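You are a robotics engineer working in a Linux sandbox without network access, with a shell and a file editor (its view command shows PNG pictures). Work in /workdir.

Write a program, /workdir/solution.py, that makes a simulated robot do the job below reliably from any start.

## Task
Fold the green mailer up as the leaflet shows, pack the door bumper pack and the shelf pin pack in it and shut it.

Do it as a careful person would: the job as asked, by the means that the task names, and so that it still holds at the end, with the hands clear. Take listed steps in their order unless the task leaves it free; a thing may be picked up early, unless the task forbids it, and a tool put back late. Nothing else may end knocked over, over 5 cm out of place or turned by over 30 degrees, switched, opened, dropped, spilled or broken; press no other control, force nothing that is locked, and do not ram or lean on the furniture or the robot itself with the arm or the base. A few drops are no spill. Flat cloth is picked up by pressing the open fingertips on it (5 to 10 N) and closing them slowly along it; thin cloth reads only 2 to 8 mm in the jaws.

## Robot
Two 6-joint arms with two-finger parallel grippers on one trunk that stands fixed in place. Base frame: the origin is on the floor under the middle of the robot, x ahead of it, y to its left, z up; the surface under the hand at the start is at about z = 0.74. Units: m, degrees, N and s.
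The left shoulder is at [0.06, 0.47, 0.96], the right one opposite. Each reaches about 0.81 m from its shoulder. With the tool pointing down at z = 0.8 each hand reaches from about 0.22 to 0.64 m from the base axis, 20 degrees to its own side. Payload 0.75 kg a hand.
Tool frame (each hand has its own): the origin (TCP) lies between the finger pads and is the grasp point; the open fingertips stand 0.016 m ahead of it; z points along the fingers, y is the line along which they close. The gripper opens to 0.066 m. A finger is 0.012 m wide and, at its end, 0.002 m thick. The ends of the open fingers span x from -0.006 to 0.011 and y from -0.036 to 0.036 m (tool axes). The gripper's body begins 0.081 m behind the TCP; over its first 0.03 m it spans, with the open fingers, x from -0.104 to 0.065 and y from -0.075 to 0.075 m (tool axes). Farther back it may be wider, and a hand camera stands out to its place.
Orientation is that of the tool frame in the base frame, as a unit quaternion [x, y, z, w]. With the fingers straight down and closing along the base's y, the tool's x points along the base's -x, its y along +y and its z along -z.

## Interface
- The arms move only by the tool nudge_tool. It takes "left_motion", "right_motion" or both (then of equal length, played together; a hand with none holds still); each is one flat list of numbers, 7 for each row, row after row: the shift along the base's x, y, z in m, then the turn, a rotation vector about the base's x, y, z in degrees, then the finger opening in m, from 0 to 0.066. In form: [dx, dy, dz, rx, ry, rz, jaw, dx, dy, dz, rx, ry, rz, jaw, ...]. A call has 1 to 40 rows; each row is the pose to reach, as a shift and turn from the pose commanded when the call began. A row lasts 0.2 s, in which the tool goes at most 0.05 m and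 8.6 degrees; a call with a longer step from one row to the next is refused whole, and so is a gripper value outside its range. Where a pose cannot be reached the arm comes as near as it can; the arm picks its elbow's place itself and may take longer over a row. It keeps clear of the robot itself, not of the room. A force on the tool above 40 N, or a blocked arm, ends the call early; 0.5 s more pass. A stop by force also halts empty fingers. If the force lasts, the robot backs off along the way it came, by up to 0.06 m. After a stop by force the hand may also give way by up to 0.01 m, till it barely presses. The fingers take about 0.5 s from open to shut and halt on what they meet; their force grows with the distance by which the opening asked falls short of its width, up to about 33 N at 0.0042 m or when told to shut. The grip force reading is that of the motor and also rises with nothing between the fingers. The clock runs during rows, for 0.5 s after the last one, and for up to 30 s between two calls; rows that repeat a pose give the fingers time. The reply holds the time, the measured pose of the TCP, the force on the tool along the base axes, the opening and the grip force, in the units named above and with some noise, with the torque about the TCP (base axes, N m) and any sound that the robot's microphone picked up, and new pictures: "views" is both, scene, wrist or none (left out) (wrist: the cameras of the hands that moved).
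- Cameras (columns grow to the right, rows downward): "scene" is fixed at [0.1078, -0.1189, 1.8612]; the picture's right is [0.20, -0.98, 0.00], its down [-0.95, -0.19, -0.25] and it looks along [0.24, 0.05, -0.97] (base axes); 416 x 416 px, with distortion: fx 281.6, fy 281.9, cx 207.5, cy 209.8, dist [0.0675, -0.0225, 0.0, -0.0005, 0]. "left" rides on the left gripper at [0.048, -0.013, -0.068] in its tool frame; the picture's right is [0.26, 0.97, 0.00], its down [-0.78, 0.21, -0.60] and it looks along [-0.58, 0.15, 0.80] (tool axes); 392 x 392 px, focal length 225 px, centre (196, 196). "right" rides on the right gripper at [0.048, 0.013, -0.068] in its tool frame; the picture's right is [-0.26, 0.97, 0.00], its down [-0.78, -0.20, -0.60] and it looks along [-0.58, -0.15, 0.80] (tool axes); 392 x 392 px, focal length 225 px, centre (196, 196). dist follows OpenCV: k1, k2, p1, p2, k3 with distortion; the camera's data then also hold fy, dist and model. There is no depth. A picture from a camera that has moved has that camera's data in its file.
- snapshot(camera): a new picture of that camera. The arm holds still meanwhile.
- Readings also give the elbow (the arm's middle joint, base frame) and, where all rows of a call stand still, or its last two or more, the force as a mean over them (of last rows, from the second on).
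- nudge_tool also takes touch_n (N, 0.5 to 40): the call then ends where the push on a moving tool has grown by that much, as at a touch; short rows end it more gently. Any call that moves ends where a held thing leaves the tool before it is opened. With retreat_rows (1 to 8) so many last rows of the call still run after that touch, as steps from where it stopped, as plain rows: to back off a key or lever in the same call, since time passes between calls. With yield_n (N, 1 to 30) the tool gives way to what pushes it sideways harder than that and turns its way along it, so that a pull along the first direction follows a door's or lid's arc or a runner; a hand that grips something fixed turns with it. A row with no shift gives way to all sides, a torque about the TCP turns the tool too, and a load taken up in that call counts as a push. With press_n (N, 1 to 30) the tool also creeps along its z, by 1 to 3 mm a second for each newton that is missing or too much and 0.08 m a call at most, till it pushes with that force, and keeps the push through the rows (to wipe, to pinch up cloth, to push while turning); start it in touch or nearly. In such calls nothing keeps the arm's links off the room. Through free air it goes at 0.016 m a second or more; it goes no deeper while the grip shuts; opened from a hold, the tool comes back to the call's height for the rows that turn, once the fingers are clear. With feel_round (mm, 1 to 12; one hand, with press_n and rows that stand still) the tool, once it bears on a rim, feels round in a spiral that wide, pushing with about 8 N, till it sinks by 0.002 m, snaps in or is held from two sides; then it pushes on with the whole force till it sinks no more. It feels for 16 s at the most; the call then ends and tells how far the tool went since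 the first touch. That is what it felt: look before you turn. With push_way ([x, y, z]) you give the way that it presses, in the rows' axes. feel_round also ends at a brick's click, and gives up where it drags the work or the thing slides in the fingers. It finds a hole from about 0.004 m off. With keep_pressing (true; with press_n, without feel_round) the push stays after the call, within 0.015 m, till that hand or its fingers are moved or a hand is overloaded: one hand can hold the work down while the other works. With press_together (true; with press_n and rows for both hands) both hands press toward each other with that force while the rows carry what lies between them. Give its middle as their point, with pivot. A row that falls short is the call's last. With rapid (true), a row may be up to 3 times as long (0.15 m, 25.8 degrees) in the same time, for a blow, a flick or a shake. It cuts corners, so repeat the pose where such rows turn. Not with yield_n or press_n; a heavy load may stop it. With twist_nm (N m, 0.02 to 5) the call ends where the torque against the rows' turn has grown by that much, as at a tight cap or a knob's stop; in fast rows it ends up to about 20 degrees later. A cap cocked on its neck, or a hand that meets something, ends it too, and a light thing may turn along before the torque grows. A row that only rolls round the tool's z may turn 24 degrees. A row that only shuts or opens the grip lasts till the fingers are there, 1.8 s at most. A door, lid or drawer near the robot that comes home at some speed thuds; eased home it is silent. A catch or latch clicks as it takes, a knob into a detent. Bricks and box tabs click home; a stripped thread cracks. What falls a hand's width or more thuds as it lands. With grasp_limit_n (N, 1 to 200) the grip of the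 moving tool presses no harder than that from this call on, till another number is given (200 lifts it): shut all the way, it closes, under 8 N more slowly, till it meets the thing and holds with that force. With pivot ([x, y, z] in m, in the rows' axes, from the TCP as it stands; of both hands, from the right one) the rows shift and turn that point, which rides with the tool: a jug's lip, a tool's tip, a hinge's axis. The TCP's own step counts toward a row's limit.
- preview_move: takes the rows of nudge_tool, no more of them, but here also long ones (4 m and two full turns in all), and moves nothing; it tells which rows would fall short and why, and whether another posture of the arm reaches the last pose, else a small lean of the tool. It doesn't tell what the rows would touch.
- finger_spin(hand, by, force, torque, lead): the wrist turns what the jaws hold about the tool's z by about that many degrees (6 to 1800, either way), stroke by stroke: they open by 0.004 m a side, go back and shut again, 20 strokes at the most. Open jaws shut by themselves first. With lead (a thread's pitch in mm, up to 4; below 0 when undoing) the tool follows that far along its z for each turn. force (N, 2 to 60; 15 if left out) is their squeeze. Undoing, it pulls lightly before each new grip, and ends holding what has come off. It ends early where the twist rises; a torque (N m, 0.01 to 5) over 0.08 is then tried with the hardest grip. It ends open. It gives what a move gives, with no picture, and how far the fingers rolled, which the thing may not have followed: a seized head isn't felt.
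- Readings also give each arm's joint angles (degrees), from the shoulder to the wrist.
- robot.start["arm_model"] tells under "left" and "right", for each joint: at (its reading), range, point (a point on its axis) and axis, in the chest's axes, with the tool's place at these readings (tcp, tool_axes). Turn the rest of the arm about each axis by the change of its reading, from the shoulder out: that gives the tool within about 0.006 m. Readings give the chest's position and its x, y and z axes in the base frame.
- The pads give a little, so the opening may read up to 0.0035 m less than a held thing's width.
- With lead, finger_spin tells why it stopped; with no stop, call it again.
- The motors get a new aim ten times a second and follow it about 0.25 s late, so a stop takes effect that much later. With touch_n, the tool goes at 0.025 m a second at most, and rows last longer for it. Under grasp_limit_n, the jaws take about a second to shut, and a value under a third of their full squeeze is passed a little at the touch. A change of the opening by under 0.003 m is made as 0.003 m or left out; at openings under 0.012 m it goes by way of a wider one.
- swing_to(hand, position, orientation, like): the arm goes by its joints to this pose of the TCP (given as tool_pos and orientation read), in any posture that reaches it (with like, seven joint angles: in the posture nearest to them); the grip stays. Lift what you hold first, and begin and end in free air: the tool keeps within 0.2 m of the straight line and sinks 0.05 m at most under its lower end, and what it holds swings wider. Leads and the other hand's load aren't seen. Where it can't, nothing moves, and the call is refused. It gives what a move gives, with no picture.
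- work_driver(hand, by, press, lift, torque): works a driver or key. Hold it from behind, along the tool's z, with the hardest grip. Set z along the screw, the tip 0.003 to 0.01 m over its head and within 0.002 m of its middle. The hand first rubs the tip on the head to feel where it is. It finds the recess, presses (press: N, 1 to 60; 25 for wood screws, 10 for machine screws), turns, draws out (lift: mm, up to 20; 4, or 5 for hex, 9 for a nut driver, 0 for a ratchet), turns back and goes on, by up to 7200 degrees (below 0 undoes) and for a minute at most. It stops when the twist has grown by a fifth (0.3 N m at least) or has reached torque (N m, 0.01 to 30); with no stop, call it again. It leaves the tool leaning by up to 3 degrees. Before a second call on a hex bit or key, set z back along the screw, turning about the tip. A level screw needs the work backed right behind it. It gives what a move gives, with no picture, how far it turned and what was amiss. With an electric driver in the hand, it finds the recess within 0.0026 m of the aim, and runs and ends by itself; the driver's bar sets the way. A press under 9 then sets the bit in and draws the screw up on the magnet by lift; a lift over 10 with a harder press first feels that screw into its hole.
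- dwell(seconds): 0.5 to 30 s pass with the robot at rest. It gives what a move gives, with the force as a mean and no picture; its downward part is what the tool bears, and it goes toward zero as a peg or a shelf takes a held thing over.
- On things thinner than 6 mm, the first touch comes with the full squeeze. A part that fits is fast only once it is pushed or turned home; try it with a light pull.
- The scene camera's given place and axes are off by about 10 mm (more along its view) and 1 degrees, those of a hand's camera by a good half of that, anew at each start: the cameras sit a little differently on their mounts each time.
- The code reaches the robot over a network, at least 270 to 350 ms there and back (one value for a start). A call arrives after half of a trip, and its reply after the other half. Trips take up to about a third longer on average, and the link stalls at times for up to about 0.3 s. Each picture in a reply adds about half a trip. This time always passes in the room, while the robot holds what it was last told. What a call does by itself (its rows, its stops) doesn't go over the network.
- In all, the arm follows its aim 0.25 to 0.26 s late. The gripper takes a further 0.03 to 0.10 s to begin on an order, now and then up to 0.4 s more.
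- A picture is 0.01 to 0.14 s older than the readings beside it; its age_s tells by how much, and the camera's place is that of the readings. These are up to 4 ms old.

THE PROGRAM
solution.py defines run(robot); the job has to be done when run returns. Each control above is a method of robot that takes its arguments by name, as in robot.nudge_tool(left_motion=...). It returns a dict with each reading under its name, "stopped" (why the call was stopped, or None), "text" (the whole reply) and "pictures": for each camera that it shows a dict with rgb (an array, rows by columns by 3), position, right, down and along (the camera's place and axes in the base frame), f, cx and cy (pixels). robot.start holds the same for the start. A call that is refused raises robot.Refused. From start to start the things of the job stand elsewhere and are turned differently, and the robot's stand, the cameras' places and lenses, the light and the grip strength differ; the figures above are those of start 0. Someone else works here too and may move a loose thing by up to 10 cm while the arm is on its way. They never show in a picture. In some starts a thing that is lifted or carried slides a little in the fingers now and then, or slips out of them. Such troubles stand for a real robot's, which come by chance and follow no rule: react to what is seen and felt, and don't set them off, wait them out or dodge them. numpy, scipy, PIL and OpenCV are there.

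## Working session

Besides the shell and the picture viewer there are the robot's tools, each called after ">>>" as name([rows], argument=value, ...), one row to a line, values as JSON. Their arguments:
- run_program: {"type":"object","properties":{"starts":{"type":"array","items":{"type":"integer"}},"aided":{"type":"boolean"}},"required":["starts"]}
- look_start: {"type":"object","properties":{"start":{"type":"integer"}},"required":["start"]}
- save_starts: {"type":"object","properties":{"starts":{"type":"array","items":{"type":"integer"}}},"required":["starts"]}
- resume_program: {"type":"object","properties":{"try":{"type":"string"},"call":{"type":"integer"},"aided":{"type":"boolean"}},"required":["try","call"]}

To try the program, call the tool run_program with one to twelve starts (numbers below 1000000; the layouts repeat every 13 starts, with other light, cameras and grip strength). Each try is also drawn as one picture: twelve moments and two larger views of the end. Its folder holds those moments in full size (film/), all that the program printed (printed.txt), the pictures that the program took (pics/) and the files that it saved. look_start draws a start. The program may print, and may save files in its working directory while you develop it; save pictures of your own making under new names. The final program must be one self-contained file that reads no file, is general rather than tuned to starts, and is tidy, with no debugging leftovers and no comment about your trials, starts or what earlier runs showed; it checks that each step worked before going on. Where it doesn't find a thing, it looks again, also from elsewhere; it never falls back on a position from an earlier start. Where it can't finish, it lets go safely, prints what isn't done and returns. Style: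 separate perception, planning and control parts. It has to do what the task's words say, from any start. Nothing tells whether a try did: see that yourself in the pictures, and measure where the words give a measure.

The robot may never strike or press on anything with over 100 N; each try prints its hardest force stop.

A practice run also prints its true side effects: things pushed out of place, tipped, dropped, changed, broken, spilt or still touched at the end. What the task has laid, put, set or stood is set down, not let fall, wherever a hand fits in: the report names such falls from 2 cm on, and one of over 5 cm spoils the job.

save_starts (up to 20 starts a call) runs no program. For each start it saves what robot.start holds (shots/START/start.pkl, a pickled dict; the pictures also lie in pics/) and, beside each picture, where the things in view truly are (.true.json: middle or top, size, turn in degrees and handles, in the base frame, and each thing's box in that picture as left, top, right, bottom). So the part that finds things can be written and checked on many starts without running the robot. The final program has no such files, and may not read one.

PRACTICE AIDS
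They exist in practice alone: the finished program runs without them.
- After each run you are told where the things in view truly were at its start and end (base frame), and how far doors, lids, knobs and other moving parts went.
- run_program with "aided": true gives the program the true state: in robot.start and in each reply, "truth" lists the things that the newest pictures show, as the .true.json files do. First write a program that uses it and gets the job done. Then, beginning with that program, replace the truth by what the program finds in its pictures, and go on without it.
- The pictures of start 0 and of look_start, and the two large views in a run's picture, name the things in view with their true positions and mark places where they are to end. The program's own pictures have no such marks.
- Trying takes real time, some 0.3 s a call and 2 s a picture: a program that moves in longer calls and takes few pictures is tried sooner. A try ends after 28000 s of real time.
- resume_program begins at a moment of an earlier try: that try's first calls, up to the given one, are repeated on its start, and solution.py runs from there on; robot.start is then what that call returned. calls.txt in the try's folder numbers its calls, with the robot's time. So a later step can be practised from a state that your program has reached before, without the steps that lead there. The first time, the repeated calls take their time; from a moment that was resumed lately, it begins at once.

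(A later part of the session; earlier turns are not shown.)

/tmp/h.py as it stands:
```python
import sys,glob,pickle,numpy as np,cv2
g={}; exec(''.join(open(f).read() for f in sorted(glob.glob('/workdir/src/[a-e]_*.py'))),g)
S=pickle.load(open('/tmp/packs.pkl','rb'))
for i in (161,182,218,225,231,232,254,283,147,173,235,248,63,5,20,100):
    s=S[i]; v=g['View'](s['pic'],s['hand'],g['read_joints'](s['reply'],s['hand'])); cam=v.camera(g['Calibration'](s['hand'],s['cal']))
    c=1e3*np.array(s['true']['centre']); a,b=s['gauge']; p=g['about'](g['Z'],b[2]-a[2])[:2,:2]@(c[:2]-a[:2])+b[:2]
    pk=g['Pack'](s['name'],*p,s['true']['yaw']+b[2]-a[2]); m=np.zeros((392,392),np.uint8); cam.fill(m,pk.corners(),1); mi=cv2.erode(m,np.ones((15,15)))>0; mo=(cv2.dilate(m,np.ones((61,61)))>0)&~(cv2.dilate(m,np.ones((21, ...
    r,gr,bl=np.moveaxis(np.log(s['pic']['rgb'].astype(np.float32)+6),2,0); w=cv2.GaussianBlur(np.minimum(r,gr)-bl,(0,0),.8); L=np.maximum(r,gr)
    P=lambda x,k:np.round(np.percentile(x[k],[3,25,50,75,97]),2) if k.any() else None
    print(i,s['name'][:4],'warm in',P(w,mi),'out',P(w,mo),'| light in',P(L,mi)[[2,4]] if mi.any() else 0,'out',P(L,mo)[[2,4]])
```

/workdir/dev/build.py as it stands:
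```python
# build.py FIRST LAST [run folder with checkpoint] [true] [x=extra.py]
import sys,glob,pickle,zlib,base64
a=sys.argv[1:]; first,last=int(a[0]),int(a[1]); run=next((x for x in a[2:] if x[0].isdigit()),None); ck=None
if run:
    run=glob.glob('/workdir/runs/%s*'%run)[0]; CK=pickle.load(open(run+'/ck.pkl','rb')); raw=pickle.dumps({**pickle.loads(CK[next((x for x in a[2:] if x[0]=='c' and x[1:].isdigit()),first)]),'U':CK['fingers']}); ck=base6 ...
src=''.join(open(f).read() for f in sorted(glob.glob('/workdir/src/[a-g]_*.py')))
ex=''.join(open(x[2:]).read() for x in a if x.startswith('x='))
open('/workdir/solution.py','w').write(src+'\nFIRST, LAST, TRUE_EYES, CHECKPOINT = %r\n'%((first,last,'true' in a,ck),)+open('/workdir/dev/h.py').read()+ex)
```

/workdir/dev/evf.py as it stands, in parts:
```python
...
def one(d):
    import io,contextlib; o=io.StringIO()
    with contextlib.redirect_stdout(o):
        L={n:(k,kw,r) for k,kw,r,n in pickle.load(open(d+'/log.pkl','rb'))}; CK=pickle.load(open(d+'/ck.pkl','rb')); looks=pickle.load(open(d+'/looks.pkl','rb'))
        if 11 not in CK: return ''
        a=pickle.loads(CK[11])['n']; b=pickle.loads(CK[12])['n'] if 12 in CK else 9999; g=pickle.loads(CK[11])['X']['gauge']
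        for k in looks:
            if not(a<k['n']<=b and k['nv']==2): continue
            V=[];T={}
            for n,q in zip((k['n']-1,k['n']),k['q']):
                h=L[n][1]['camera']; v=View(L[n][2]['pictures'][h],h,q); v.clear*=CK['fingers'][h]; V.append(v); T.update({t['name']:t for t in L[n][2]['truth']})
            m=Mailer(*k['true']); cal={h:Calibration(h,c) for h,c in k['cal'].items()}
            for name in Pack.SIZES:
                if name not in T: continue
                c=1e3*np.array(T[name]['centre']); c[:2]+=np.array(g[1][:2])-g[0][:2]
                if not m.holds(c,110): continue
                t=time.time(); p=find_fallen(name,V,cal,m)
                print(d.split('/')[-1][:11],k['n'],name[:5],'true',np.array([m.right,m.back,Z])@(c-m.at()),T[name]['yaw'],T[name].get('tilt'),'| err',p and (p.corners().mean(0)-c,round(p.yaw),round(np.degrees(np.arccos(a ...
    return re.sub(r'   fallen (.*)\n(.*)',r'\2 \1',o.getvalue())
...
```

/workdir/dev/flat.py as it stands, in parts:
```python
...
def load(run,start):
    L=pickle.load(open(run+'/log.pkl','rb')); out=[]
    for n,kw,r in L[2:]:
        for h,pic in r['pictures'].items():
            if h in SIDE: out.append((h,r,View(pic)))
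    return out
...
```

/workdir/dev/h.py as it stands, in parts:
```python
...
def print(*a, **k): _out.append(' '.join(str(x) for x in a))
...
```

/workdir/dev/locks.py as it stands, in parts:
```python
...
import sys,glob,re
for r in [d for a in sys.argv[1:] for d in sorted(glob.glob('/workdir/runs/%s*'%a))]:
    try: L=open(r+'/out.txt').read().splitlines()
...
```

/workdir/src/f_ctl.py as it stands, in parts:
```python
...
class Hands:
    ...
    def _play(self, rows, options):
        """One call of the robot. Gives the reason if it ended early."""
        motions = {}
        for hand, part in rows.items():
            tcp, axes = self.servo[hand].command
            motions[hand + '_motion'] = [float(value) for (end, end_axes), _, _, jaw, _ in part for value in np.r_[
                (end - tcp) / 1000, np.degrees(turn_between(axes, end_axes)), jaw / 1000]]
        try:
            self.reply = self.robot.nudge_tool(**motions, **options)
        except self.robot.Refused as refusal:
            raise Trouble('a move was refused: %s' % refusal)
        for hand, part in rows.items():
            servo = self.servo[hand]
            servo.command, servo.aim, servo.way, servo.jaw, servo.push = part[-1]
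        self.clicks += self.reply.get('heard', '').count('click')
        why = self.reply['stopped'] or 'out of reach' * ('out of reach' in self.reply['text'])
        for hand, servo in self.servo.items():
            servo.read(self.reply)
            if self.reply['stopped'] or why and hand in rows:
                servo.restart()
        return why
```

View /workdir/v/m.png

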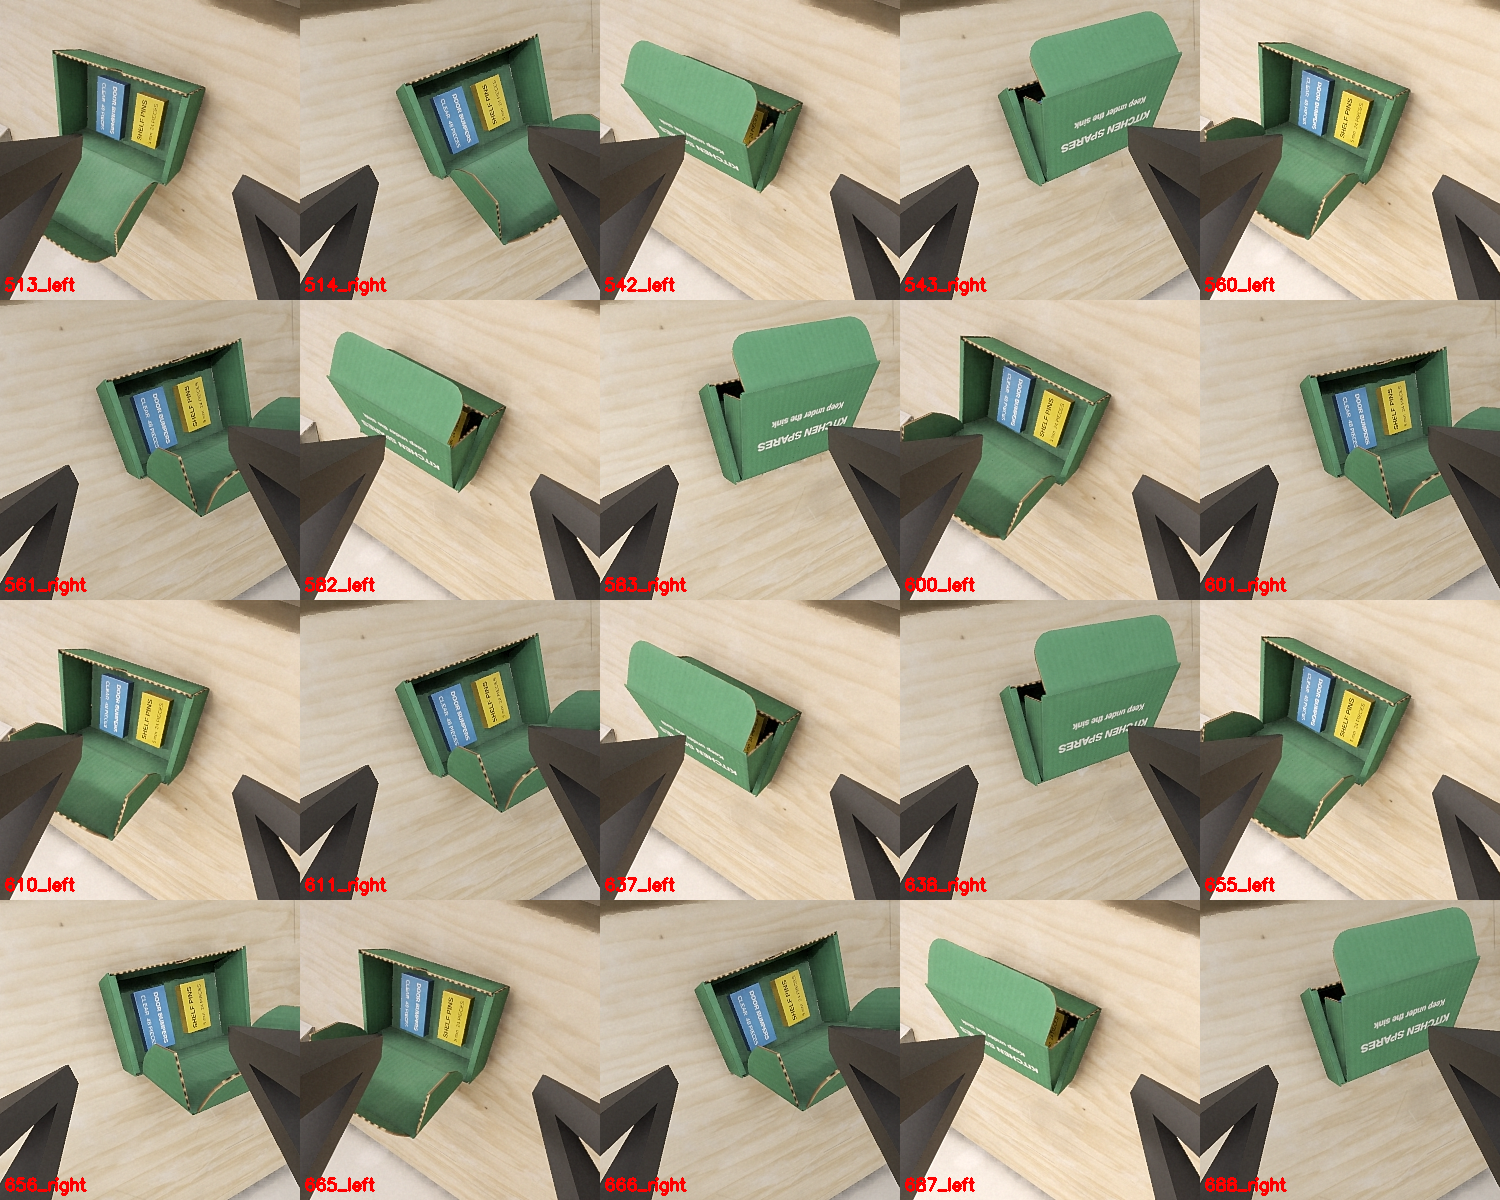

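```bash
cd /workdir; cat dev/h.py | cut -c1-260; python3 dev/build.py 0 12
```

```text
# ---- development harness
import pickle as _pk, builtins as _bi, traceback as _tb, base64 as _b64, zlib as _zl
np.set_printoptions(precision=1, suppress=True, linewidth=200)
TN = lambda n: n + ' wall' if n.split()[-1] in ('front', 'back', 'outer', 'inner') else n.replace('tuck', 'tuck flap').replace('top', 'wall top').replace('wing', 'lid wing')
AB = lambda n: ''.join(w[0] for w in n.split()) if ' ' in n else n
_out, _log, _T, _ck = [], [], {}, {}
def print(*a, **k): _out.append(' '.join(str(x) for x in a))
def _truth(r): return {t['name'].replace('green mailer ', ''): t for t in r.get('truth') or []}
def _fmt(m, names=CREASES):
    if m['left top'] > 60 and m['right top'] > 60 and getattr(_job, 'quiet', 0): names = [n for n in names if n.split()[-1] not in ('ear', 'outer', 'inner')]
    return '@%.0f %.0f %.1f ' % (m.x, m.y, m.yaw) + ' '.join(('%s=%.1f' if n.split()[-1] in ('top', 'inner', 'outer', 'back') and m[n] > 60 else '%s=%.0f') % (AB(n), m[n]) for n in names if abs(m[n]) > 1.5)
class _Spy:
    def __init__(s, robot):
        s._r = robot; s.start = robot.start; s.Refused = robot.Refused; s.n = 0; s.dry = getattr(robot, 'dry', None) is True; s.fresh = {}
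        _log.append(('start', {}, robot.start, 0)); _T.update(_truth(robot.start))
    def __getattr__(s, n):
        f = getattr(s._r, n)
        def g(**kw):
            if n != 'snapshot' and '_job' in globals() and not s.dry: _ck['c%d' % s.n] = _pk.dumps(_save(_job))
            r = f(**kw); s.n += 1; _log.append((n, kw, r, s.n)); T = _truth(r); _T.update(T); s.fresh.update(T)
            for w in ('click', 'thud', 'crack', 'tear', 'snap', 'crunch'):
                if n != 'snapshot' and w in r.get('text', ''): i = r['text'].index(w); print('   sound', s.n, r['text'][max(i - 25, 0):i + 30].replace('\n', ' ')); break
            return r
        return g
def _true_mailer(m, T):
    if 'green mailer' not in _T: return m
    t = _T['green mailer']; m = m.placed(1e3 * t['centre'][0], 1e3 * t['centre'][1], t['yaw']).folded({n: T[TN(n)]['now'] for n in CREASES if TN(n) in T})
    ks = [n for n in ('front', 'back', 'left outer', 'right outer') if TN(n) in T]
    if ks: m = m.placed(*least_squares(lambda p: np.r_[np.concatenate([m.placed(*p).frame(n).origin[:2] - 1e3 * np.array(T[TN(n)]['pivot'][:2]) for n in ks]), p[0] - m.x, p[1] - m.y, p[2] - m.yaw], [m.x, m.y, m.yaw]).x)
    a, b = getattr(_job, 'gauge', ((0, 0, 0), (0, 0, 0))); p = about(Z, b[2] - a[2])[:2, :2] @ (m.x - a[0], m.y - a[1])
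    return m.placed(p[0] + b[0], p[1] + b[1], m.yaw + b[2] - a[2])
def _note(s, tag, hand=None, cams=None):
    r = s.hands.robot
    if r.dry: return
    r.fresh = {}
    for c in cams or ([hand] if hand else ['scene']): r.snapshot(camera=c)
    m = _true_mailer(s.mailer, r.fresh) if _T else s.mailer; M = np.array([m.right, m.back, Z]); tilt = r.fresh.get('green mailer', {}).get('tilt')
    print(r.n, tag, _fmt(m, [n for n in CREASES if TN(n) in r.fresh]), 'TILT%d' % tilt if tilt else '', *([] if hand is None else ['| miss', M @ s.hands[hand].miss(), 'F', M @ s.hands[hand].force, 'op %.1f' % s.hands[hand].opening]))
Job.note = _note
_track = track; _looks = []
def track(views, cals, mailer, *a, **k):
    r = _job.hands.robot
    if r.dry: return mailer, 0.1
    _looks.append(dict(n=r.n, nv=len(views), m=(mailer.x, mailer.y, mailer.yaw, mailer.angles), a=a, k=k, cal={h: c.values for h, c in cals.items()}, q=[v.q for v in views]))
    if _T:
        t = _true_mailer(mailer, _T); _looks[-1]['true'] = (t.x, t.y, t.yaw, t.angles)
    if TRUE_EYES and _T:
        print(r.n, 'TRUE', _fmt(t)); return t, 0.1
    m, d = _track(views, cals, mailer, *a, **k)
    if _T: print(r.n, 'S%d' % len(views), _fmt(m), '| mf%.2f' % d, 'e%.1f %.1f %.1f' % (m.x - t.x, m.y - t.y, m.yaw - t.yaw), ' '.join('%s%+.0f' % (AB(n), m[n] - t[n]) for n in CREASES if abs(m[n] - t[n]) > (1.5 if n in ('front', 'back') else 3.5)))
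    else: print(r.n, 'S%d' % len(views), _fmt(m), '| mf%.2f' % d)
    return m, d
_find_pack = find_pack
def find_pack(name, views, cals, *a, **k):
    p = _find_pack(name, views, cals, *a, **k); t = _T.get(name)
    if t and len(views) < 3: print(_job.hands.robot.n, 'PACK', name[:5], 'true', np.round(1e3 * np.array(t['centre'])), t['yaw'], t.get('tilt'), 'seen', p and (np.round(p.foot[:2]), round(p.yaw)))
    return p
_find_fallen = find_fallen
def find_fallen(name, views, cals, m):
    p = _find_fallen(name, views, cals, m); t = _T.get(name); M = np.array([m.right, m.back, Z])
    if t and (p or m.holds(1e3 * np.array(t['centre']), 110)): print(_job.hands.robot.n, 'FALLEN%d' % len(views), name[:5], 'true', np.round(M @ (1e3 * np.array(t['centre']) - m.at())), round(t['yaw'] - m.yaw - 90), t.get('tilt'), 'seen', p and (np.round(M @ (
    return p
def _save(j):
    S = {h: {**j.hands[h].__dict__, 'calibration': j.hands[h].calibration.values} for h in HANDS}; m = j.mailer
    return dict(n=j.hands.robot.n, S=S, m=m and (m.x, m.y, m.yaw, m.angles), P={k: p and (*p.foot[:2], p.yaw, p.foot[2]) for k, p in j.packs.items()}, T=dict(_T), clicks=j.hands.clicks,
                X={k: v for k, v in j.__dict__.items() if k not in ('hands', 'mailer', 'packs', 'unhidden', 'views')})
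def _load(j, c):
    for h in HANDS: j.hands[h].__dict__.update(c['S'][h]); j.hands[h].calibration = Calibration(h, c['S'][h]['calibration'])
    j.mailer = c['m'] and Mailer(*c['m']); j.packs = {k: p and Pack(PACK_OF[k], *p) for k, p in c['P'].items()}; j.hands.clicks = c['clicks']; j.unhidden = c['U']; j.hands.robot.n = c['n']; _T.update(c['T']); j.__dict__.update(c['X'])
def run(robot):
    global _job
    spy = _Spy(robot); c = CHECKPOINT and _pk.loads(_zl.decompress(_b64.b64decode(CHECKPOINT)))
    if c and 'left_tool_pos' not in spy.start:
        spy.start = dict(spy.start)
        for h in HANDS: spy.start.update({h + '_joint angles': np.insert(np.degrees(c['S'][h]['q']), 2, 0), h + '_tool_pos': forward(h, c['S'][h]['q'])[0] / 1e3, h + '_wrist_force': [0, 0, 0], h + '_opening': 0})
    try:
        j = _job = Job(spy)
        if c: _load(j, c)
        if spy.dry: robot.attach(j)
        steps = j.steps(); i = FIRST
        for i, (name, step) in list(enumerate(steps))[FIRST:LAST + 1]:
            _ck[i] = _pk.dumps(_save(j)); print('== step', i, name, 'call', spy.n, 't %.0f' % j.hands.reply.get('time', 0))
            j.quiet = i > 8; step()
            if i == 0 and _T and not spy.dry: t = _true_mailer(j.mailer, _truth(spy.start)); j.gauge = (t.x, t.y, t.yaw), (j.mailer.x, j.mailer.y, j.mailer.yaw)
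            if i == 0 and not spy.dry: print('cal', *[j.hands[h].calibration.values for h in HANDS], _fmt(j.mailer), [(p.foot[:2], round(p.yaw)) for p in j.packs.values() if p])
        _ck[i + 1] = _pk.dumps(_save(j)); print('== end call', spy.n, 't %.0f' % j.hands.reply.get('time', 0))
    except BaseException:
        t = _tb.format_exc(); print(" < ".join(l.strip().split("line ")[-1] for l in t.splitlines() if l.strip().startswith("File"))[-300:], t.splitlines()[-1])
    finally:
        if not spy.dry:
            _ck['fingers'] = _job.unhidden; _pk.dump(_log, open('log.pkl', 'wb')); _pk.dump(_ck, open('ck.pkl', 'wb')); _pk.dump(_looks, open('looks.pkl', 'wb')); open('out.txt', 'w').write('\n'.join(_out) + '\n')
```

>>> run_program(starts=[138,134,137], aided=true)

```text
start 138: the program ran to its end; ended at 1553 s after 532 calls; force stops 0; side effects: none; picture: runs/081_start138/film.png
truly, at the start (base frame, m): green mailer middle [0.278, -0.066, 0.741], turned -101.0 degrees; door bumper pack middle [0.35, -0.409, 0.749], turned -67.0 degrees; green mailer inside top [0.282, -0.067, 0.743], turned -101.0 degrees; shelf pin pack middle [0.407, 0.286, 0.749], turned 27.0 degrees; green mailer left outer wall middle [0.305, 0.066, 0.741], turned to 0.0 degrees (shut 90.0, open 0.0); green mailer left wall top middle [0.312, 0.1, 0.741], turned to 0.0 degrees (shut 90.0, open 0.0); green mailer left back ear middle [0.396, 0.041, 0.741], turned to 0.0 degrees (shut 90.0, open 0.0); green mailer left inner wall middle [0.318, 0.134, 0.741], turned to 0.0 degrees (shut 90.0, open 0.0); green mailer right lid wing middle [0.442, -0.217, 0.741], turned to 0.0 degrees (shut 90.0, open 0.0); green mailer left front ear middle [0.211,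 0.079, 0.741], turned to -0.0 degrees (shut 90.0, open 0.0); green mailer right back ear middle [0.345, -0.211, 0.741], turned to 0.0 degrees (shut 90.0, open 0.0); green mailer back wall middle [0.372, -0.085, 0.741], turned to -0.0 degrees (shut 90.0, open 0.0); green mailer left lid wing middle [0.488, 0.009, 0.741], turned to 0.0 degrees (shut 90.0, open 0.0); green mailer front wall middle [0.185, -0.047, 0.741], turned to 0.0 degrees (shut 90.0, open 0.0); green mailer right wall top middle [0.244, -0.233, 0.741], turned to 0.0 degrees (shut 90.0, open 0.0); green mailer lid middle [0.464, -0.104, 0.741], turned to -0.0 degrees (shut 90.0, open 0.0)
truly, at the end (base frame, m): green mailer right wall top middle [0.365, -0.108, 0.805], turned to 81.8 degrees (shut 90.0, open 0.0); green mailer left wall top middle [0.354, 0.092, 0.805], turned to 80.6 degrees (shut 90.0, open 0.0); green mailer right lid wing middle [0.365, -0.099, 0.779], turned to 92.0 degrees (shut 90.0, open 0.0); green mailer left lid wing middle [0.355, 0.083, 0.779], turned to 92.7 degrees (shut 90.0, open 0.0); green mailer right outer wall middle [0.365, -0.111, 0.773], turned to 89.6 degrees (shut 90.0, open 0.0); green mailer left outer wall middle [0.354, 0.096, 0.773], turned to 89.6 degrees (shut 90.0, open 0.0); green mailer left inner wall middle [0.355, 0.089, 0.775], turned to 98.7 degrees (shut 90.0, open 0.0); green mailer right inner wall middle [0.365, -0.104, 0.774], turned to 97.4 degrees (shut 90.0, open 0.0); green mailer lid middle [0.36, -0.008, 0.802], turned to 91.1 degrees (shut 90.0, open 0.0); green mailer front wall middle [0.295, -0.011, 0.773], turned to 89.3 degrees (shut 90.0, open 0.0); green mailer tuck flap middle [0.298, -0.011, 0.772], turned to 88.5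 degrees (shut 90.0, open 0.0); green mailer back wall middle [0.423, -0.004, 0.773], turned to 91.1 degrees (shut 90.0, open 0.0)
truly, parts that move: green mailer left outer wall turns from 90 (shut) to 0 (open) degrees: 0 at the start, 0 to 91.3 on the way, 89.6 at the end; green mailer left wall top turns from 90 (shut) to 0 (open) degrees: 0 at the start, -0.2 to 98 on the way, 80.6 at the end; green mailer left back ear turns from 90 (shut) to 0 (open) degrees: 0 at the start, -34.5 to 148.7 on the way, 89.6 at the end; green mailer left inner wall turns from 90 (shut) to 0 (open) degrees: 0 at the start, 0 to 112.2 on the way, 98.7 at the end; green mailer right lid wing turns from 90 (shut) to 0 (open) degrees: 0 at the start, 0 to 155.5 on the way, 92 at the end; green mailer left front ear turns from 90 (shut) to 0 (open) degrees: -0 at the start, -50.4 to 150.1 on the way, 89.6 at the end; green mailer right back ear turns from 90 (shut) to 0 (open) degrees: 0 at the start, -34.5 to 153 on the way, 89.6 at the end; green mailer back wall turns from 90 (shut) to 0 (open) degrees: -0 at the start, -0 to 103.7 on the way, 91.1 at the end

start 134: the program ran to its end; ended at 1433 s after 480 calls; force stops 0; side effects: none; picture: runs/081_start134/film.png
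truly, at the start (base frame, m): green mailer middle [0.334, 0.038, 0.741], turned -94.0 degrees; door bumper pack middle [0.454, -0.21, 0.749], turned 110.0 degrees; green mailer inside top [0.338, 0.038, 0.743], turned -94.0 degrees; shelf pin pack middle [0.48, 0.357, 0.749], turned -172.0 degrees; green mailer right back ear middle [0.418, -0.098, 0.741], turned to 0.0 degrees (shut 90.0, open 0.0); green mailer right wall top middle [0.321, -0.131, 0.741], turned to 0.0 degrees (shut 90.0, open 0.0); green mailer right inner wall middle [0.318, -0.166, 0.741], turned to 0.0 degrees (shut 90.0, open 0.0); green mailer right outer wall middle [0.323, -0.097, 0.741], turned to 0.0 degrees (shut 90.0, open 0.0); green mailer right lid wing middle [0.515, -0.092, 0.741], turned to 0.0 degrees (shut 90.0, open 0.0); green mailer left inner wall middle [0.349, 0.241, 0.741], turned to 0.0 degrees (shut 90.0, open 0.0); green mailer left wall top middle [0.347, 0.207, 0.741], turned to 0.0 degrees (shut 90.0, open 0.0); green mailer left outer wall middle [0.344, 0.173, 0.741], turned to 0.0 degrees (shut 90.0, open 0.0); green mailer right front ear middle [0.23, -0.083, 0.741], turned to -0.0 degrees (shut 90.0, open 0.0); green mailer left back ear middle [0.437, 0.159, 0.741], turned to 0.0 degrees (shut 90.0, open 0.0); green mailer back wall middle [0.429, 0.031, 0.741], turned to -0.0 degrees (shut 90.0, open 0.0); green mailer left front ear middle [0.25, 0.173, 0.741], turned to -0.0 degrees (shut 90.0, open 0.0)
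truly, at the end (base frame, m): green mailer middle [0.348, -0.002, 0.741], turned -83.0 degrees; green mailer left wall top middle [0.337, 0.098, 0.805], turned to 80.3 degrees (shut 90.0, open 0.0); green mailer right wall top middle [0.36, -0.101, 0.805], turned to 82.0 degrees (shut 90.0, open 0.0); green mailer left lid wing middle [0.338, 0.089, 0.779], turned to 92.4 degrees (shut 90.0, open 0.0); green mailer left outer wall middle [0.336, 0.101, 0.773], turned to 89.6 degrees (shut 90.0, open 0.0); green mailer left inner wall middle [0.337, 0.094, 0.775], turned to 99.0 degrees (shut 90.0, open 0.0); green mailer right lid wing middle [0.359, -0.092, 0.779], turned to 92.8 degrees (shut 90.0, open 0.0); green mailer right outer wall middle [0.361, -0.105, 0.773], turned to 89.6 degrees (shut 90.0, open 0.0); green mailer right inner wall middle [0.36, -0.098, 0.774], turned to 97.3 degrees (shut 90.0, open 0.0); green mailer lid middle [0.349, -0.002, 0.802], turned to 91.0 degrees (shut 90.0, open 0.0); green mailer front wall middle [0.284, -0.009, 0.773], turned to 89.3 degrees (shut 90.0, open 0.0); green mailer tuck flap middle [0.287, -0.009, 0.772], turned to 88.6 degrees (shut 90.0, open 0.0); green mailer back wall middle [0.411, 0.006, 0.773], turned to 91.1 degrees (shut 90.0, open 0.0); mailer leaflet middle [0.674, -0.296, 0.873], turned -100.0 degrees
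truly, parts that move: green mailer right back ear turns from 90 (shut) to 0 (open) degrees: 0 at the start, -27.8 to 150.6 on the way, 89.6 at the end; green mailer right wall top turns from 90 (shut) to 0 (open) degrees: 0 at the start, -0.6 to 84.9 on the way, 82 at the end; green mailer right inner wall turns from 90 (shut) to 0 (open) degrees: 0 at the start, 0 to 112.5 on the way, 97.3 at the end; green mailer right outer wall turns from 90 (shut) to 0 (open) degrees: 0 at the start, -0.2 to 90.5 on the way, 89.6 at the end; green mailer right lid wing turns from 90 (shut) to 0 (open) degrees: 0 at the start, 0 to 157.1 on the way, 92.8 at the end; green mailer left inner wall turns from 90 (shut) to 0 (open) degrees: 0 at the start, 0 to 110.5 on the way, 99 at the end; green mailer left wall top turns from 90 (shut) to 0 (open) degrees: 0 at the start, -1 to 98 on the way, 80.3 at the end; green mailer left outer wall turns from 90 (shut) to 0 (open) degrees: 0 at the start, 0 to 90.7 on the way, 89.6 at the end

start 137: the program ran to its end; ended at 1476 s after 488 calls; force stops 0; side effects: none; picture: runs/081_start137/film.png
truly, at the start (base frame, m): green mailer middle [0.292, 0.019, 0.741], turned -62.0 degrees; door bumper pack middle [0.235, -0.256, 0.749], turned -99.0 degrees; green mailer inside top [0.296, 0.021, 0.743], turned -62.0 degrees; shelf pin pack middle [0.267, 0.354, 0.749], turned -77.0 degrees; green mailer right outer wall middle [0.355, -0.101, 0.741], turned to 0.0 degrees (shut 90.0, open 0.0); green mailer right wall top middle [0.371, -0.132, 0.741], turned to 0.0 degrees (shut 90.0, open 0.0); green mailer right front ear middle [0.269, -0.139, 0.741], turned to -0.0 degrees (shut 90.0, open 0.0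); green mailer right inner wall middle [0.387, -0.162, 0.741], turned to 0.0 degrees (shut 90.0, open 0.0); green mailer right back ear middle [0.435, -0.051, 0.741], turned to 0.0 degrees (shut 90.0, open 0.0); green mailer left lid wing middle [0.407, 0.21, 0.741], turned to 0.0 degrees (shut 90.0, open 0.0); green mailer front wall middle [0.208, -0.026, 0.741], turned to 0.0 degrees (shut 90.0, open 0.0); green mailer left back ear middle [0.316, 0.176, 0.741], turned to 0.0 degrees (shut 90.0, open 0.0); green mailer back wall middle [0.377, 0.063, 0.741], turned to -0.0 degrees (shut 90.0, open 0.0); green mailer lid middle [0.46, 0.107, 0.741], turned to 0.0 degrees (shut 90.0, open 0.0); green mailer left outer wall middle [0.229, 0.138, 0.741], turned to 0.0 degrees (shut 90.0, open 0.0); green mailer left wall top middle [0.213, 0.169, 0.741], turned to 0.0 degrees (shut 90.0, open 0.0)
truly, at the end (base frame, m): green mailer left wall top middle [0.334, 0.092, 0.805], turned to 82.7 degrees (shut 90.0, open 0.0); green mailer right wall top middle [0.351, -0.107, 0.805], turned to 84.1 degrees (shut 90.0, open 0.0); green mailer left lid wing middle [0.335, 0.083, 0.779], turned to 93.0 degrees (shut 90.0, open 0.0); green mailer left outer wall middle [0.334, 0.096, 0.773], turned to 89.6 degrees (shut 90.0, open 0.0); green mailer left inner wall middle [0.335, 0.088, 0.774], turned to 96.6 degrees (shut 90.0, open 0.0); green mailer right lid wing middle [0.351, -0.098, 0.779], turned to 91.9 degrees (shut 90.0, open 0.0); green mailer right outer wall middle [0.351, -0.111, 0.773], turned to 89.6 degrees (shut 90.0, open 0.0); green mailer right inner wall middle [0.351, -0.104, 0.774], turned to 95.2 degrees (shut 90.0, open 0.0); green mailer lid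 middle [0.343, -0.008, 0.802], turned to 91.3 degrees (shut 90.0, open 0.0); green mailer front wall middle [0.279, -0.013, 0.773], turned to 89.4 degrees (shut 90.0, open 0.0); green mailer tuck flap middle [0.282, -0.013, 0.772], turned to 88.3 degrees (shut 90.0, open 0.0); green mailer back wall middle [0.406, -0.002, 0.773], turned to 90.8 degrees (shut 90.0, open 0.0); mailer leaflet middle [0.621, -0.447, 0.873], turned -71.0 degrees
truly, parts that move: green mailer right outer wall turns from 90 (shut) to 0 (open) degrees: 0 at the start, -0.3 to 90.7 on the way, 89.6 at the end; green mailer right wall top turns from 90 (shut) to 0 (open) degrees: 0 at the start, -0.1 to 98 on the way, 84.1 at the end; green mailer right front ear turns from 90 (shut) to 0 (open) degrees: -0 at the start, -38.5 to 153.8 on the way, 89.6 at the end; green mailer right inner wall turns from 90 (shut) to 0 (open) degrees: 0 at the start, 0 to 116.9 on the way, 95.2 at the end; green mailer right back ear turns from 90 (shut) to 0 (open) degrees: 0 at the start, -65.7 to 152 on the way, 89.6 at the end; green mailer left lid wing turns from 90 (shut) to 0 (open) degrees: 0 at the start, -10.7 to 157.2 on the way, 93 at the end; green mailer front wall turns from 90 (shut) to 0 (open) degrees: 0 at the start, 0 to 149.4 on the way, 89.4 at the end; green mailer left back ear turns from 90 (shut) to 0 (open) degrees: 0 at the start, -65.7 to 153.8 on the way, 89.6 at the end
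```

```bash
cd /workdir; cp dev/final_v3.py solution.py; python3 dev/o.py 081 12 12 n=14 w=200 full=1 | cut -c1-200; for r in runs/06[013]_* ; do echo "$(basename $r | sed s/_start/:/) $(grep -E '^[0-9]+ lid @' $r/out.txt | sed -E 's/.*(@[-0-9. ]+).* lid=(-?[0-9]+) tuck=([0-9]+).*miss (.*) F (.*) op (.*)/\2\/\3 m\4 o\6/' | tr -s ' ' | head -2 | tr '\n' '|' | cut -c1-150)"; done
```

```text
# 081_start134
== 12 c451
462 lid @353 -9 -84.3 front=90 back=91.2 lid=6 tuck=79 lt=80.3 lw=92 rt=82.0 rw=93 | miss [-1.9 2.3 -4 ] F [1.4 2.1 1.6] op 66.0
465 lid @354 -7 -85.3 front=90 back=91.2 lid=72 tuck=125 lt=80.3 lw=92 rt=82.0 rw=93 | miss [-0.6 -2.7 -3.7] F [ 0.8 -1 2 ] op 35.5
471 lid -1.3 @351 -6 -83.7 front=89 back=91.1 lid=91 tuck=89 lt=80.3 lw=92 rw=93 | miss [-2.6 5.9 2.6] F [-4.1 1.5 13.5] op 66.0
476 S2 @350 -7 -83.8 front=90 back=89.0 lid=97 tuck=88 lw=92 rt=81.0 rw=92 | mf0.26 e-0.7 -0.4 -0.2 back-2 lid+6
480 S2 @350 -7 -83.8 front=90 back=89.0 lid=100 tuck=87 lw=92 rt=81.0 rw=92 | mf0.27 e-0.8 -0.3 -0.2 back-2 lid+9
== end call 480 t 1432
# 081_start137
== 12 c459
470 lid @355 -9 -84.1 front=90 back=91.2 lid=5 tuck=80 lt=82.7 lw=93 rt=84.1 rw=92 | miss [-1.1 2.4 -3 ] F [1.8 1.4 1.6] op 65.9
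473 lid @358 -6 -85.5 front=90 back=91.2 lid=74 tuck=123 lt=82.7 lw=93 rt=84.1 rw=92 | miss [-1.2 -2.7 -5.4] F [ 0.1 -1 3.4] op 35.5
479 lid 0.9 @344 -7 -84.9 front=89 back=90.8 lid=91 tuck=88 lt=82.7 lw=93 rt=84.1 rw=92 | miss [-1.1 8.1 8.6] F [-8 -2 21.1] op 65.9
484 S2 @342 -6 -85.0 front=90 back=89.0 lid=92 tuck=107 lw=93 rw=92 | mf0.11 e-0.9 1.0 -0.0 back-2 tuck+19
488 S2 @342 -6 -85.1 front=90 back=89.0 lid=94 tuck=107 lw=93 rw=92 | mf0.11 e-1.2 1.1 -0.1 back-2 tuck+19
== end call 488 t 1474
# 081_start138
== 12 c502
513 lid @356 -10 -84.5 front=90 back=91.2 lid=6 tuck=76 lt=80.6 lw=93 rt=81.8 rw=92 | miss [-1.7 2.8 -2.5] F [0.4 1.7 1 ] op 65.9
517 lid @369 -8 -88.5 front=90 back=91.2 lid=74 tuck=101 lt=80.6 lw=93 rt=81.8 rw=92 | miss [-2.6 0.4 -4.6] F [-0.2 0.6 3.1] op 34.7
523 lid -2.6 @368 -9 -87.6 front=89 back=91.1 lid=91 tuck=88 lt=80.6 lw=93 rt=81.8 rw=92 | miss [-6.8 6.3 -0.9] F [-7.5 0 13.4] op 65.0
528 S2 @361 -8 -87.5 front=90 back=89.0 lid=94 tuck=90 lw=93 rw=93 | mf0.12 e-6.7 1.5 0.2 back-2
532 S2 @361 -8 -87.4 front=90 back=89.0 lid=98 tuck=89 lw=93 rw=93 | mf0.12 e-7.1 1.6 0.3 back-2 lid+7
== end call 532 t 1552
060:39 6/80 m[-1.9 2.7 -4.1] o65.9|73/123 m[-1.4 -3.2 -6.6] o35.7|
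060:40 5/82 m[-1.2 1.5 -5. ] o66.0|67/124 m[ 1. -1.8 4.5] o34.0|
060:41 6/78 m[-2.3 2.2 -4.2] o66.1|69/109 m[ 2.9 -1.1 2.9] o35.0|
060:42 6/78 m[-2.5 2.2 -3.4] o65.9|74/119 m[-1.8 -3.9 -5.7] o35.9|
060:43 5/78 m[-1.8 2.9 -2.7] o65.9|68/120 m[2.2 0.2 3.6] o35.6|
060:44 7/78 m[-1. 2.9 -4. ] o66.1|71/103 m[0.6 1.2 2.7] o33.9|
060:45 6/78 m[-2. 1.7 -2.8] o65.9|73/127 m[-2.3 -3. -6.3] o35.5|
060:51 
061:51 
061:52 7/77 m[-2.8 1.2 -3.3] o66.1|76/101 m[-1.8 -2.1 -5.8] o33.4|
061:53 
061:54 6/78 m[-1.4 1.9 -4.2] o66.0|74/113 m[-1. -4.1 -6.6] o36.5|
061:55 5/79 m[-1.3 1.8 -2.3] o65.9|74/126 m[-1.8 -2.7 -6.1] o35.2|
061:56 6/81 m[-1.6 0.8 -4.3] o63.3|72/127 m[-0.4 -3.1 -4.4] o36.3|
061:57 6/80 m[-3.7 1.2 -4.8] o66.0|76/114 m[-1. -4.1 -7.9] o35.8|
061:58 5/81 m[-1.8 1.9 -4.4] o66.1|72/130 m[-2.5 -0.2 -4.9] o35.3|
061:59 7/82 m[-0.8 2.4 -4.2] o63.4|75/111 m[-2.2 -0.7 -4. ] o33.9|
061:60 6/78 m[-2.4 2.3 -4.2] o65.9|72/119 m[-0.4 -1.1 -3.3] o34.2|
061:61 6/79 m[-2. 1.8 -3.9] o66.0|72/124 m[-0.6 -4. -5.1] o35.9|
061:62 5/81 m[-2.1 2.1 -4.8] o66.0|75/101 m[-0.9 -2.2 -5. ] o34.3|
063:27 5/77 m[-0.5 3.7 -2.8] o66.0|73/116 m[-1.3 -2.4 -3.3] o34.1|
063:51 
063:53 6/79 m[-1.3 2. -3.9] o66.0|74/114 m[-1.5 -3.2 -5.1] o36.0|
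063:59 7/80 m[-0.6 1.5 -4.1] o65.9|77/100 m[-1. -3. -5.9] o33.9|
063:63 7/81 m[-1. 0.6 -3.7] o63.3|76/110 m[-0.8 -4.2 -5.5] o35.3|
063:64 7/76 m[-1.7 1.9 -3.3] o66.0|73/116 m[-0.3 -2.5 -3.3] o35.4|
063:65 4/81 m[-2.1 2.5 -3.5] o66.0|71/128 m[-1.6 -3.9 -4.9] o35.3|
063:66 5/82 m[-2. 2.6 -4.1] o65.9|73/124 m[-1.4 -2.8 -4. ] o35.3|
063:67 4/79 m[-1.6 2.9 -3.6] o65.9|72/124 m[-1.2 -2.2 -4.9] o35.0|
063:68 6/81 m[-1.2 2.1 -4.3] o66.0|73/115 m[ 0. -2. -4.2] o35.5|
063:69 6/78 m[-2.4 2.5 -2.6] o65.9|75/101 m[-0.9 -3.7 -4.2] o35.5|
063:70 5/80 m[-1.6 2.2 -3.3] o66.0|73/124 m[-1.4 -2.6 -6. ] o36.3|
```

```bash
cd /workdir; cat > dev/shuts.py <<'EOF'
# shuts.py RUNS: box shift and tuck angle over the tucking move
import sys,glob,re,pickle,numpy as np
for a in sys.argv[1:]:
  for r in sorted(glob.glob('/workdir/runs/%s*'%a)):
    L=[re.match(r'(\d+) lid @(\S+) (\S+) (\S+) .*lid=(-?\d+) tuck=(\d+).*op (\S+)',l) for l in open(r+'/out.txt')]; L=[[float(x) for x in m.groups()] for m in L if m]
    log=pickle.load(open(r+'/log.pkl','rb'))
    for p,q in zip(L[::2],L[1::2]):
        calls=[e for e in log if p[0]<e[3]<=q[0] and e[0]=='nudge_tool']
        print(r.split('/')[-1].replace('_start',':'),'c%d'%p[0],'shift %.0f %.0f %.1f'%tuple(np.subtract(q[1:4],p[1:4])),'lid %d tuck %d->%d'%(q[4],p[5],q[5]),'grip',[e[2]['left_grip_force'] for e in calls],[e[2]['stopped'][:70] for e in calls if e[2]['stopped']] or '')
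EOF
python3 dev/shuts.py 060 061 063 081 | sort -k9.5 | cut -c1-170
```

```text
081:138 c513 shift 13 2 -4.0 lid 74 tuck 76->101 grip [3.6, 0.0, 0.5] ['stopped in row 24 (left hand): the held thing left the tool; the comma', 'stopped in row 7 (left h
063:64 c455 shift 6 2 -1.5 lid 73 tuck 76->116 grip [2.7, 3.6] ['stopped in row 20 (left hand): the held thing left the tool; the comma']
061:52 c543 shift 12 1 -4.0 lid 76 tuck 77->101 grip [3.3, 0.9] ['stopped in row 27 (left hand): the held thing left the tool; the comma']
063:27 c469 shift 6 4 -1.3 lid 73 tuck 77->116 grip [3.8, 4.9, 3.4] ['stopped in row 20 (left hand): the held thing left the tool; the comma', 'stopped in row 11 (left ha
063:69 c486 shift 10 1 -3.0 lid 75 tuck 78->101 grip [4.5, 2.4] ['stopped in row 24 (left hand): the held thing left the tool; the comma']
060:44 c532 shift 14 1 -3.0 lid 71 tuck 78->103 grip [2.8, 2.0, 2.7, 1.2] ['stopped in row 20 (left hand): the held thing left the tool; the comma', 'stopped in row 8 (le
060:41 c437 shift 10 -1 -1.6 lid 69 tuck 78->109 grip [3.1, 3.5, 3.0] ['stopped in row 20 (left hand): the held thing left the tool; the comma', 'stopped in row 9 (left h
061:54 c444 shift 6 3 -2.2 lid 74 tuck 78->113 grip [3.9] 
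061:60 c442 shift 6 1 -1.5 lid 72 tuck 78->119 grip [3.3, 4.7, 3.9] ['stopped in row 22 (left hand): the held thing left the tool; the comma', 'stopped in row 6 (left han
060:42 c473 shift 3 3 -1.6 lid 74 tuck 78->119 grip [3.7] 
060:43 c465 shift 6 -1 -1.1 lid 68 tuck 78->120 grip [2.8, 2.7] ['stopped in row 25 (left hand): the held thing left the tool; the comma']
060:45 c441 shift 1 2 -0.6 lid 73 tuck 78->127 grip [3.9] 
063:53 c516 shift 6 3 -1.8 lid 74 tuck 79->114 grip [2.8, 3.5] ['stopped in row 21 (left hand): the held thing left the tool; the comma']
061:61 c463 shift 1 2 -1.1 lid 72 tuck 79->124 grip [3.5] 
063:67 c454 shift 5 3 -1.5 lid 72 tuck 79->124 grip [4.0, 2.9] ['stopped in row 26 (left hand): the held thing left the tool; the comma']
081:134 c462 shift 1 2 -1.0 lid 72 tuck 79->125 grip [3.9, 3.3] ['stopped in row 25 (left hand): the held thing left the tool; the comma']
061:55 c447 shift 2 4 -0.7 lid 74 tuck 79->126 grip [3.9, 3.1] ['stopped in row 27 (left hand): the held thing left the tool; the comma']
063:59 c459 shift 12 2 -3.0 lid 77 tuck 80->100 grip [4.4, 1.6] ['stopped in row 27 (left hand): the held thing left the tool; the comma']
061:57 c504 shift 5 1 -2.1 lid 76 tuck 80->114 grip [3.7] 
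081:137 c470 shift 3 3 -1.4 lid 74 tuck 80->123 grip [2.8, 3.9] ['stopped in row 20 (left hand): the held thing left the tool; the comma']
060:39 c490 shift 3 2 -0.1 lid 73 tuck 80->123 grip [3.3] 
063:70 c471 shift 3 3 -0.4 lid 73 tuck 80->124 grip [3.6] 
061:62 c506 shift 13 2 -2.5 lid 75 tuck 81->101 grip [2.6, 3.9, 3.6, 1.8] ['stopped in row 20 (left hand): the held thing left the tool; the comma', 'stopped in row 9 (le
063:63 c459 shift 8 3 -3.0 lid 76 tuck 81->110 grip [3.5] 
063:68 c477 shift 6 1 -3.0 lid 73 tuck 81->115 grip [3.7, 3.7] ['stopped in row 20 (left hand): the held thing left the tool; the comma']
061:56 c517 shift 1 4 -0.1 lid 72 tuck 81->127 grip [3.6] 
063:65 c478 shift 0 3 -0.1 lid 71 tuck 81->128 grip [2.9, 3.3] ['stopped in row 20 (left hand): the held thing left the tool; the comma']
061:58 c456 shift 1 2 -1.1 lid 72 tuck 81->130 grip [3.0, 3.8] ['stopped in row 27 (left hand): the held thing left the tool; the comma']
061:59 c481 shift 11 3 -2.5 lid 75 tuck 82->111 grip [3.4, 1.9, 3.9, 3.2] ['stopped in row 20 (left hand): the held thing left the tool; the comma', 'stopped in row 8 (le
063:66 c566 shift 2 3 -1.1 lid 73 tuck 82->124 grip [3.2] 
060:40 c473 shift 3 1 -1.5 lid 67 tuck 82->124 grip [3.5, 3.5] ['stopped in row 20 (left hand): the held thing left the tool; the comma']
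```

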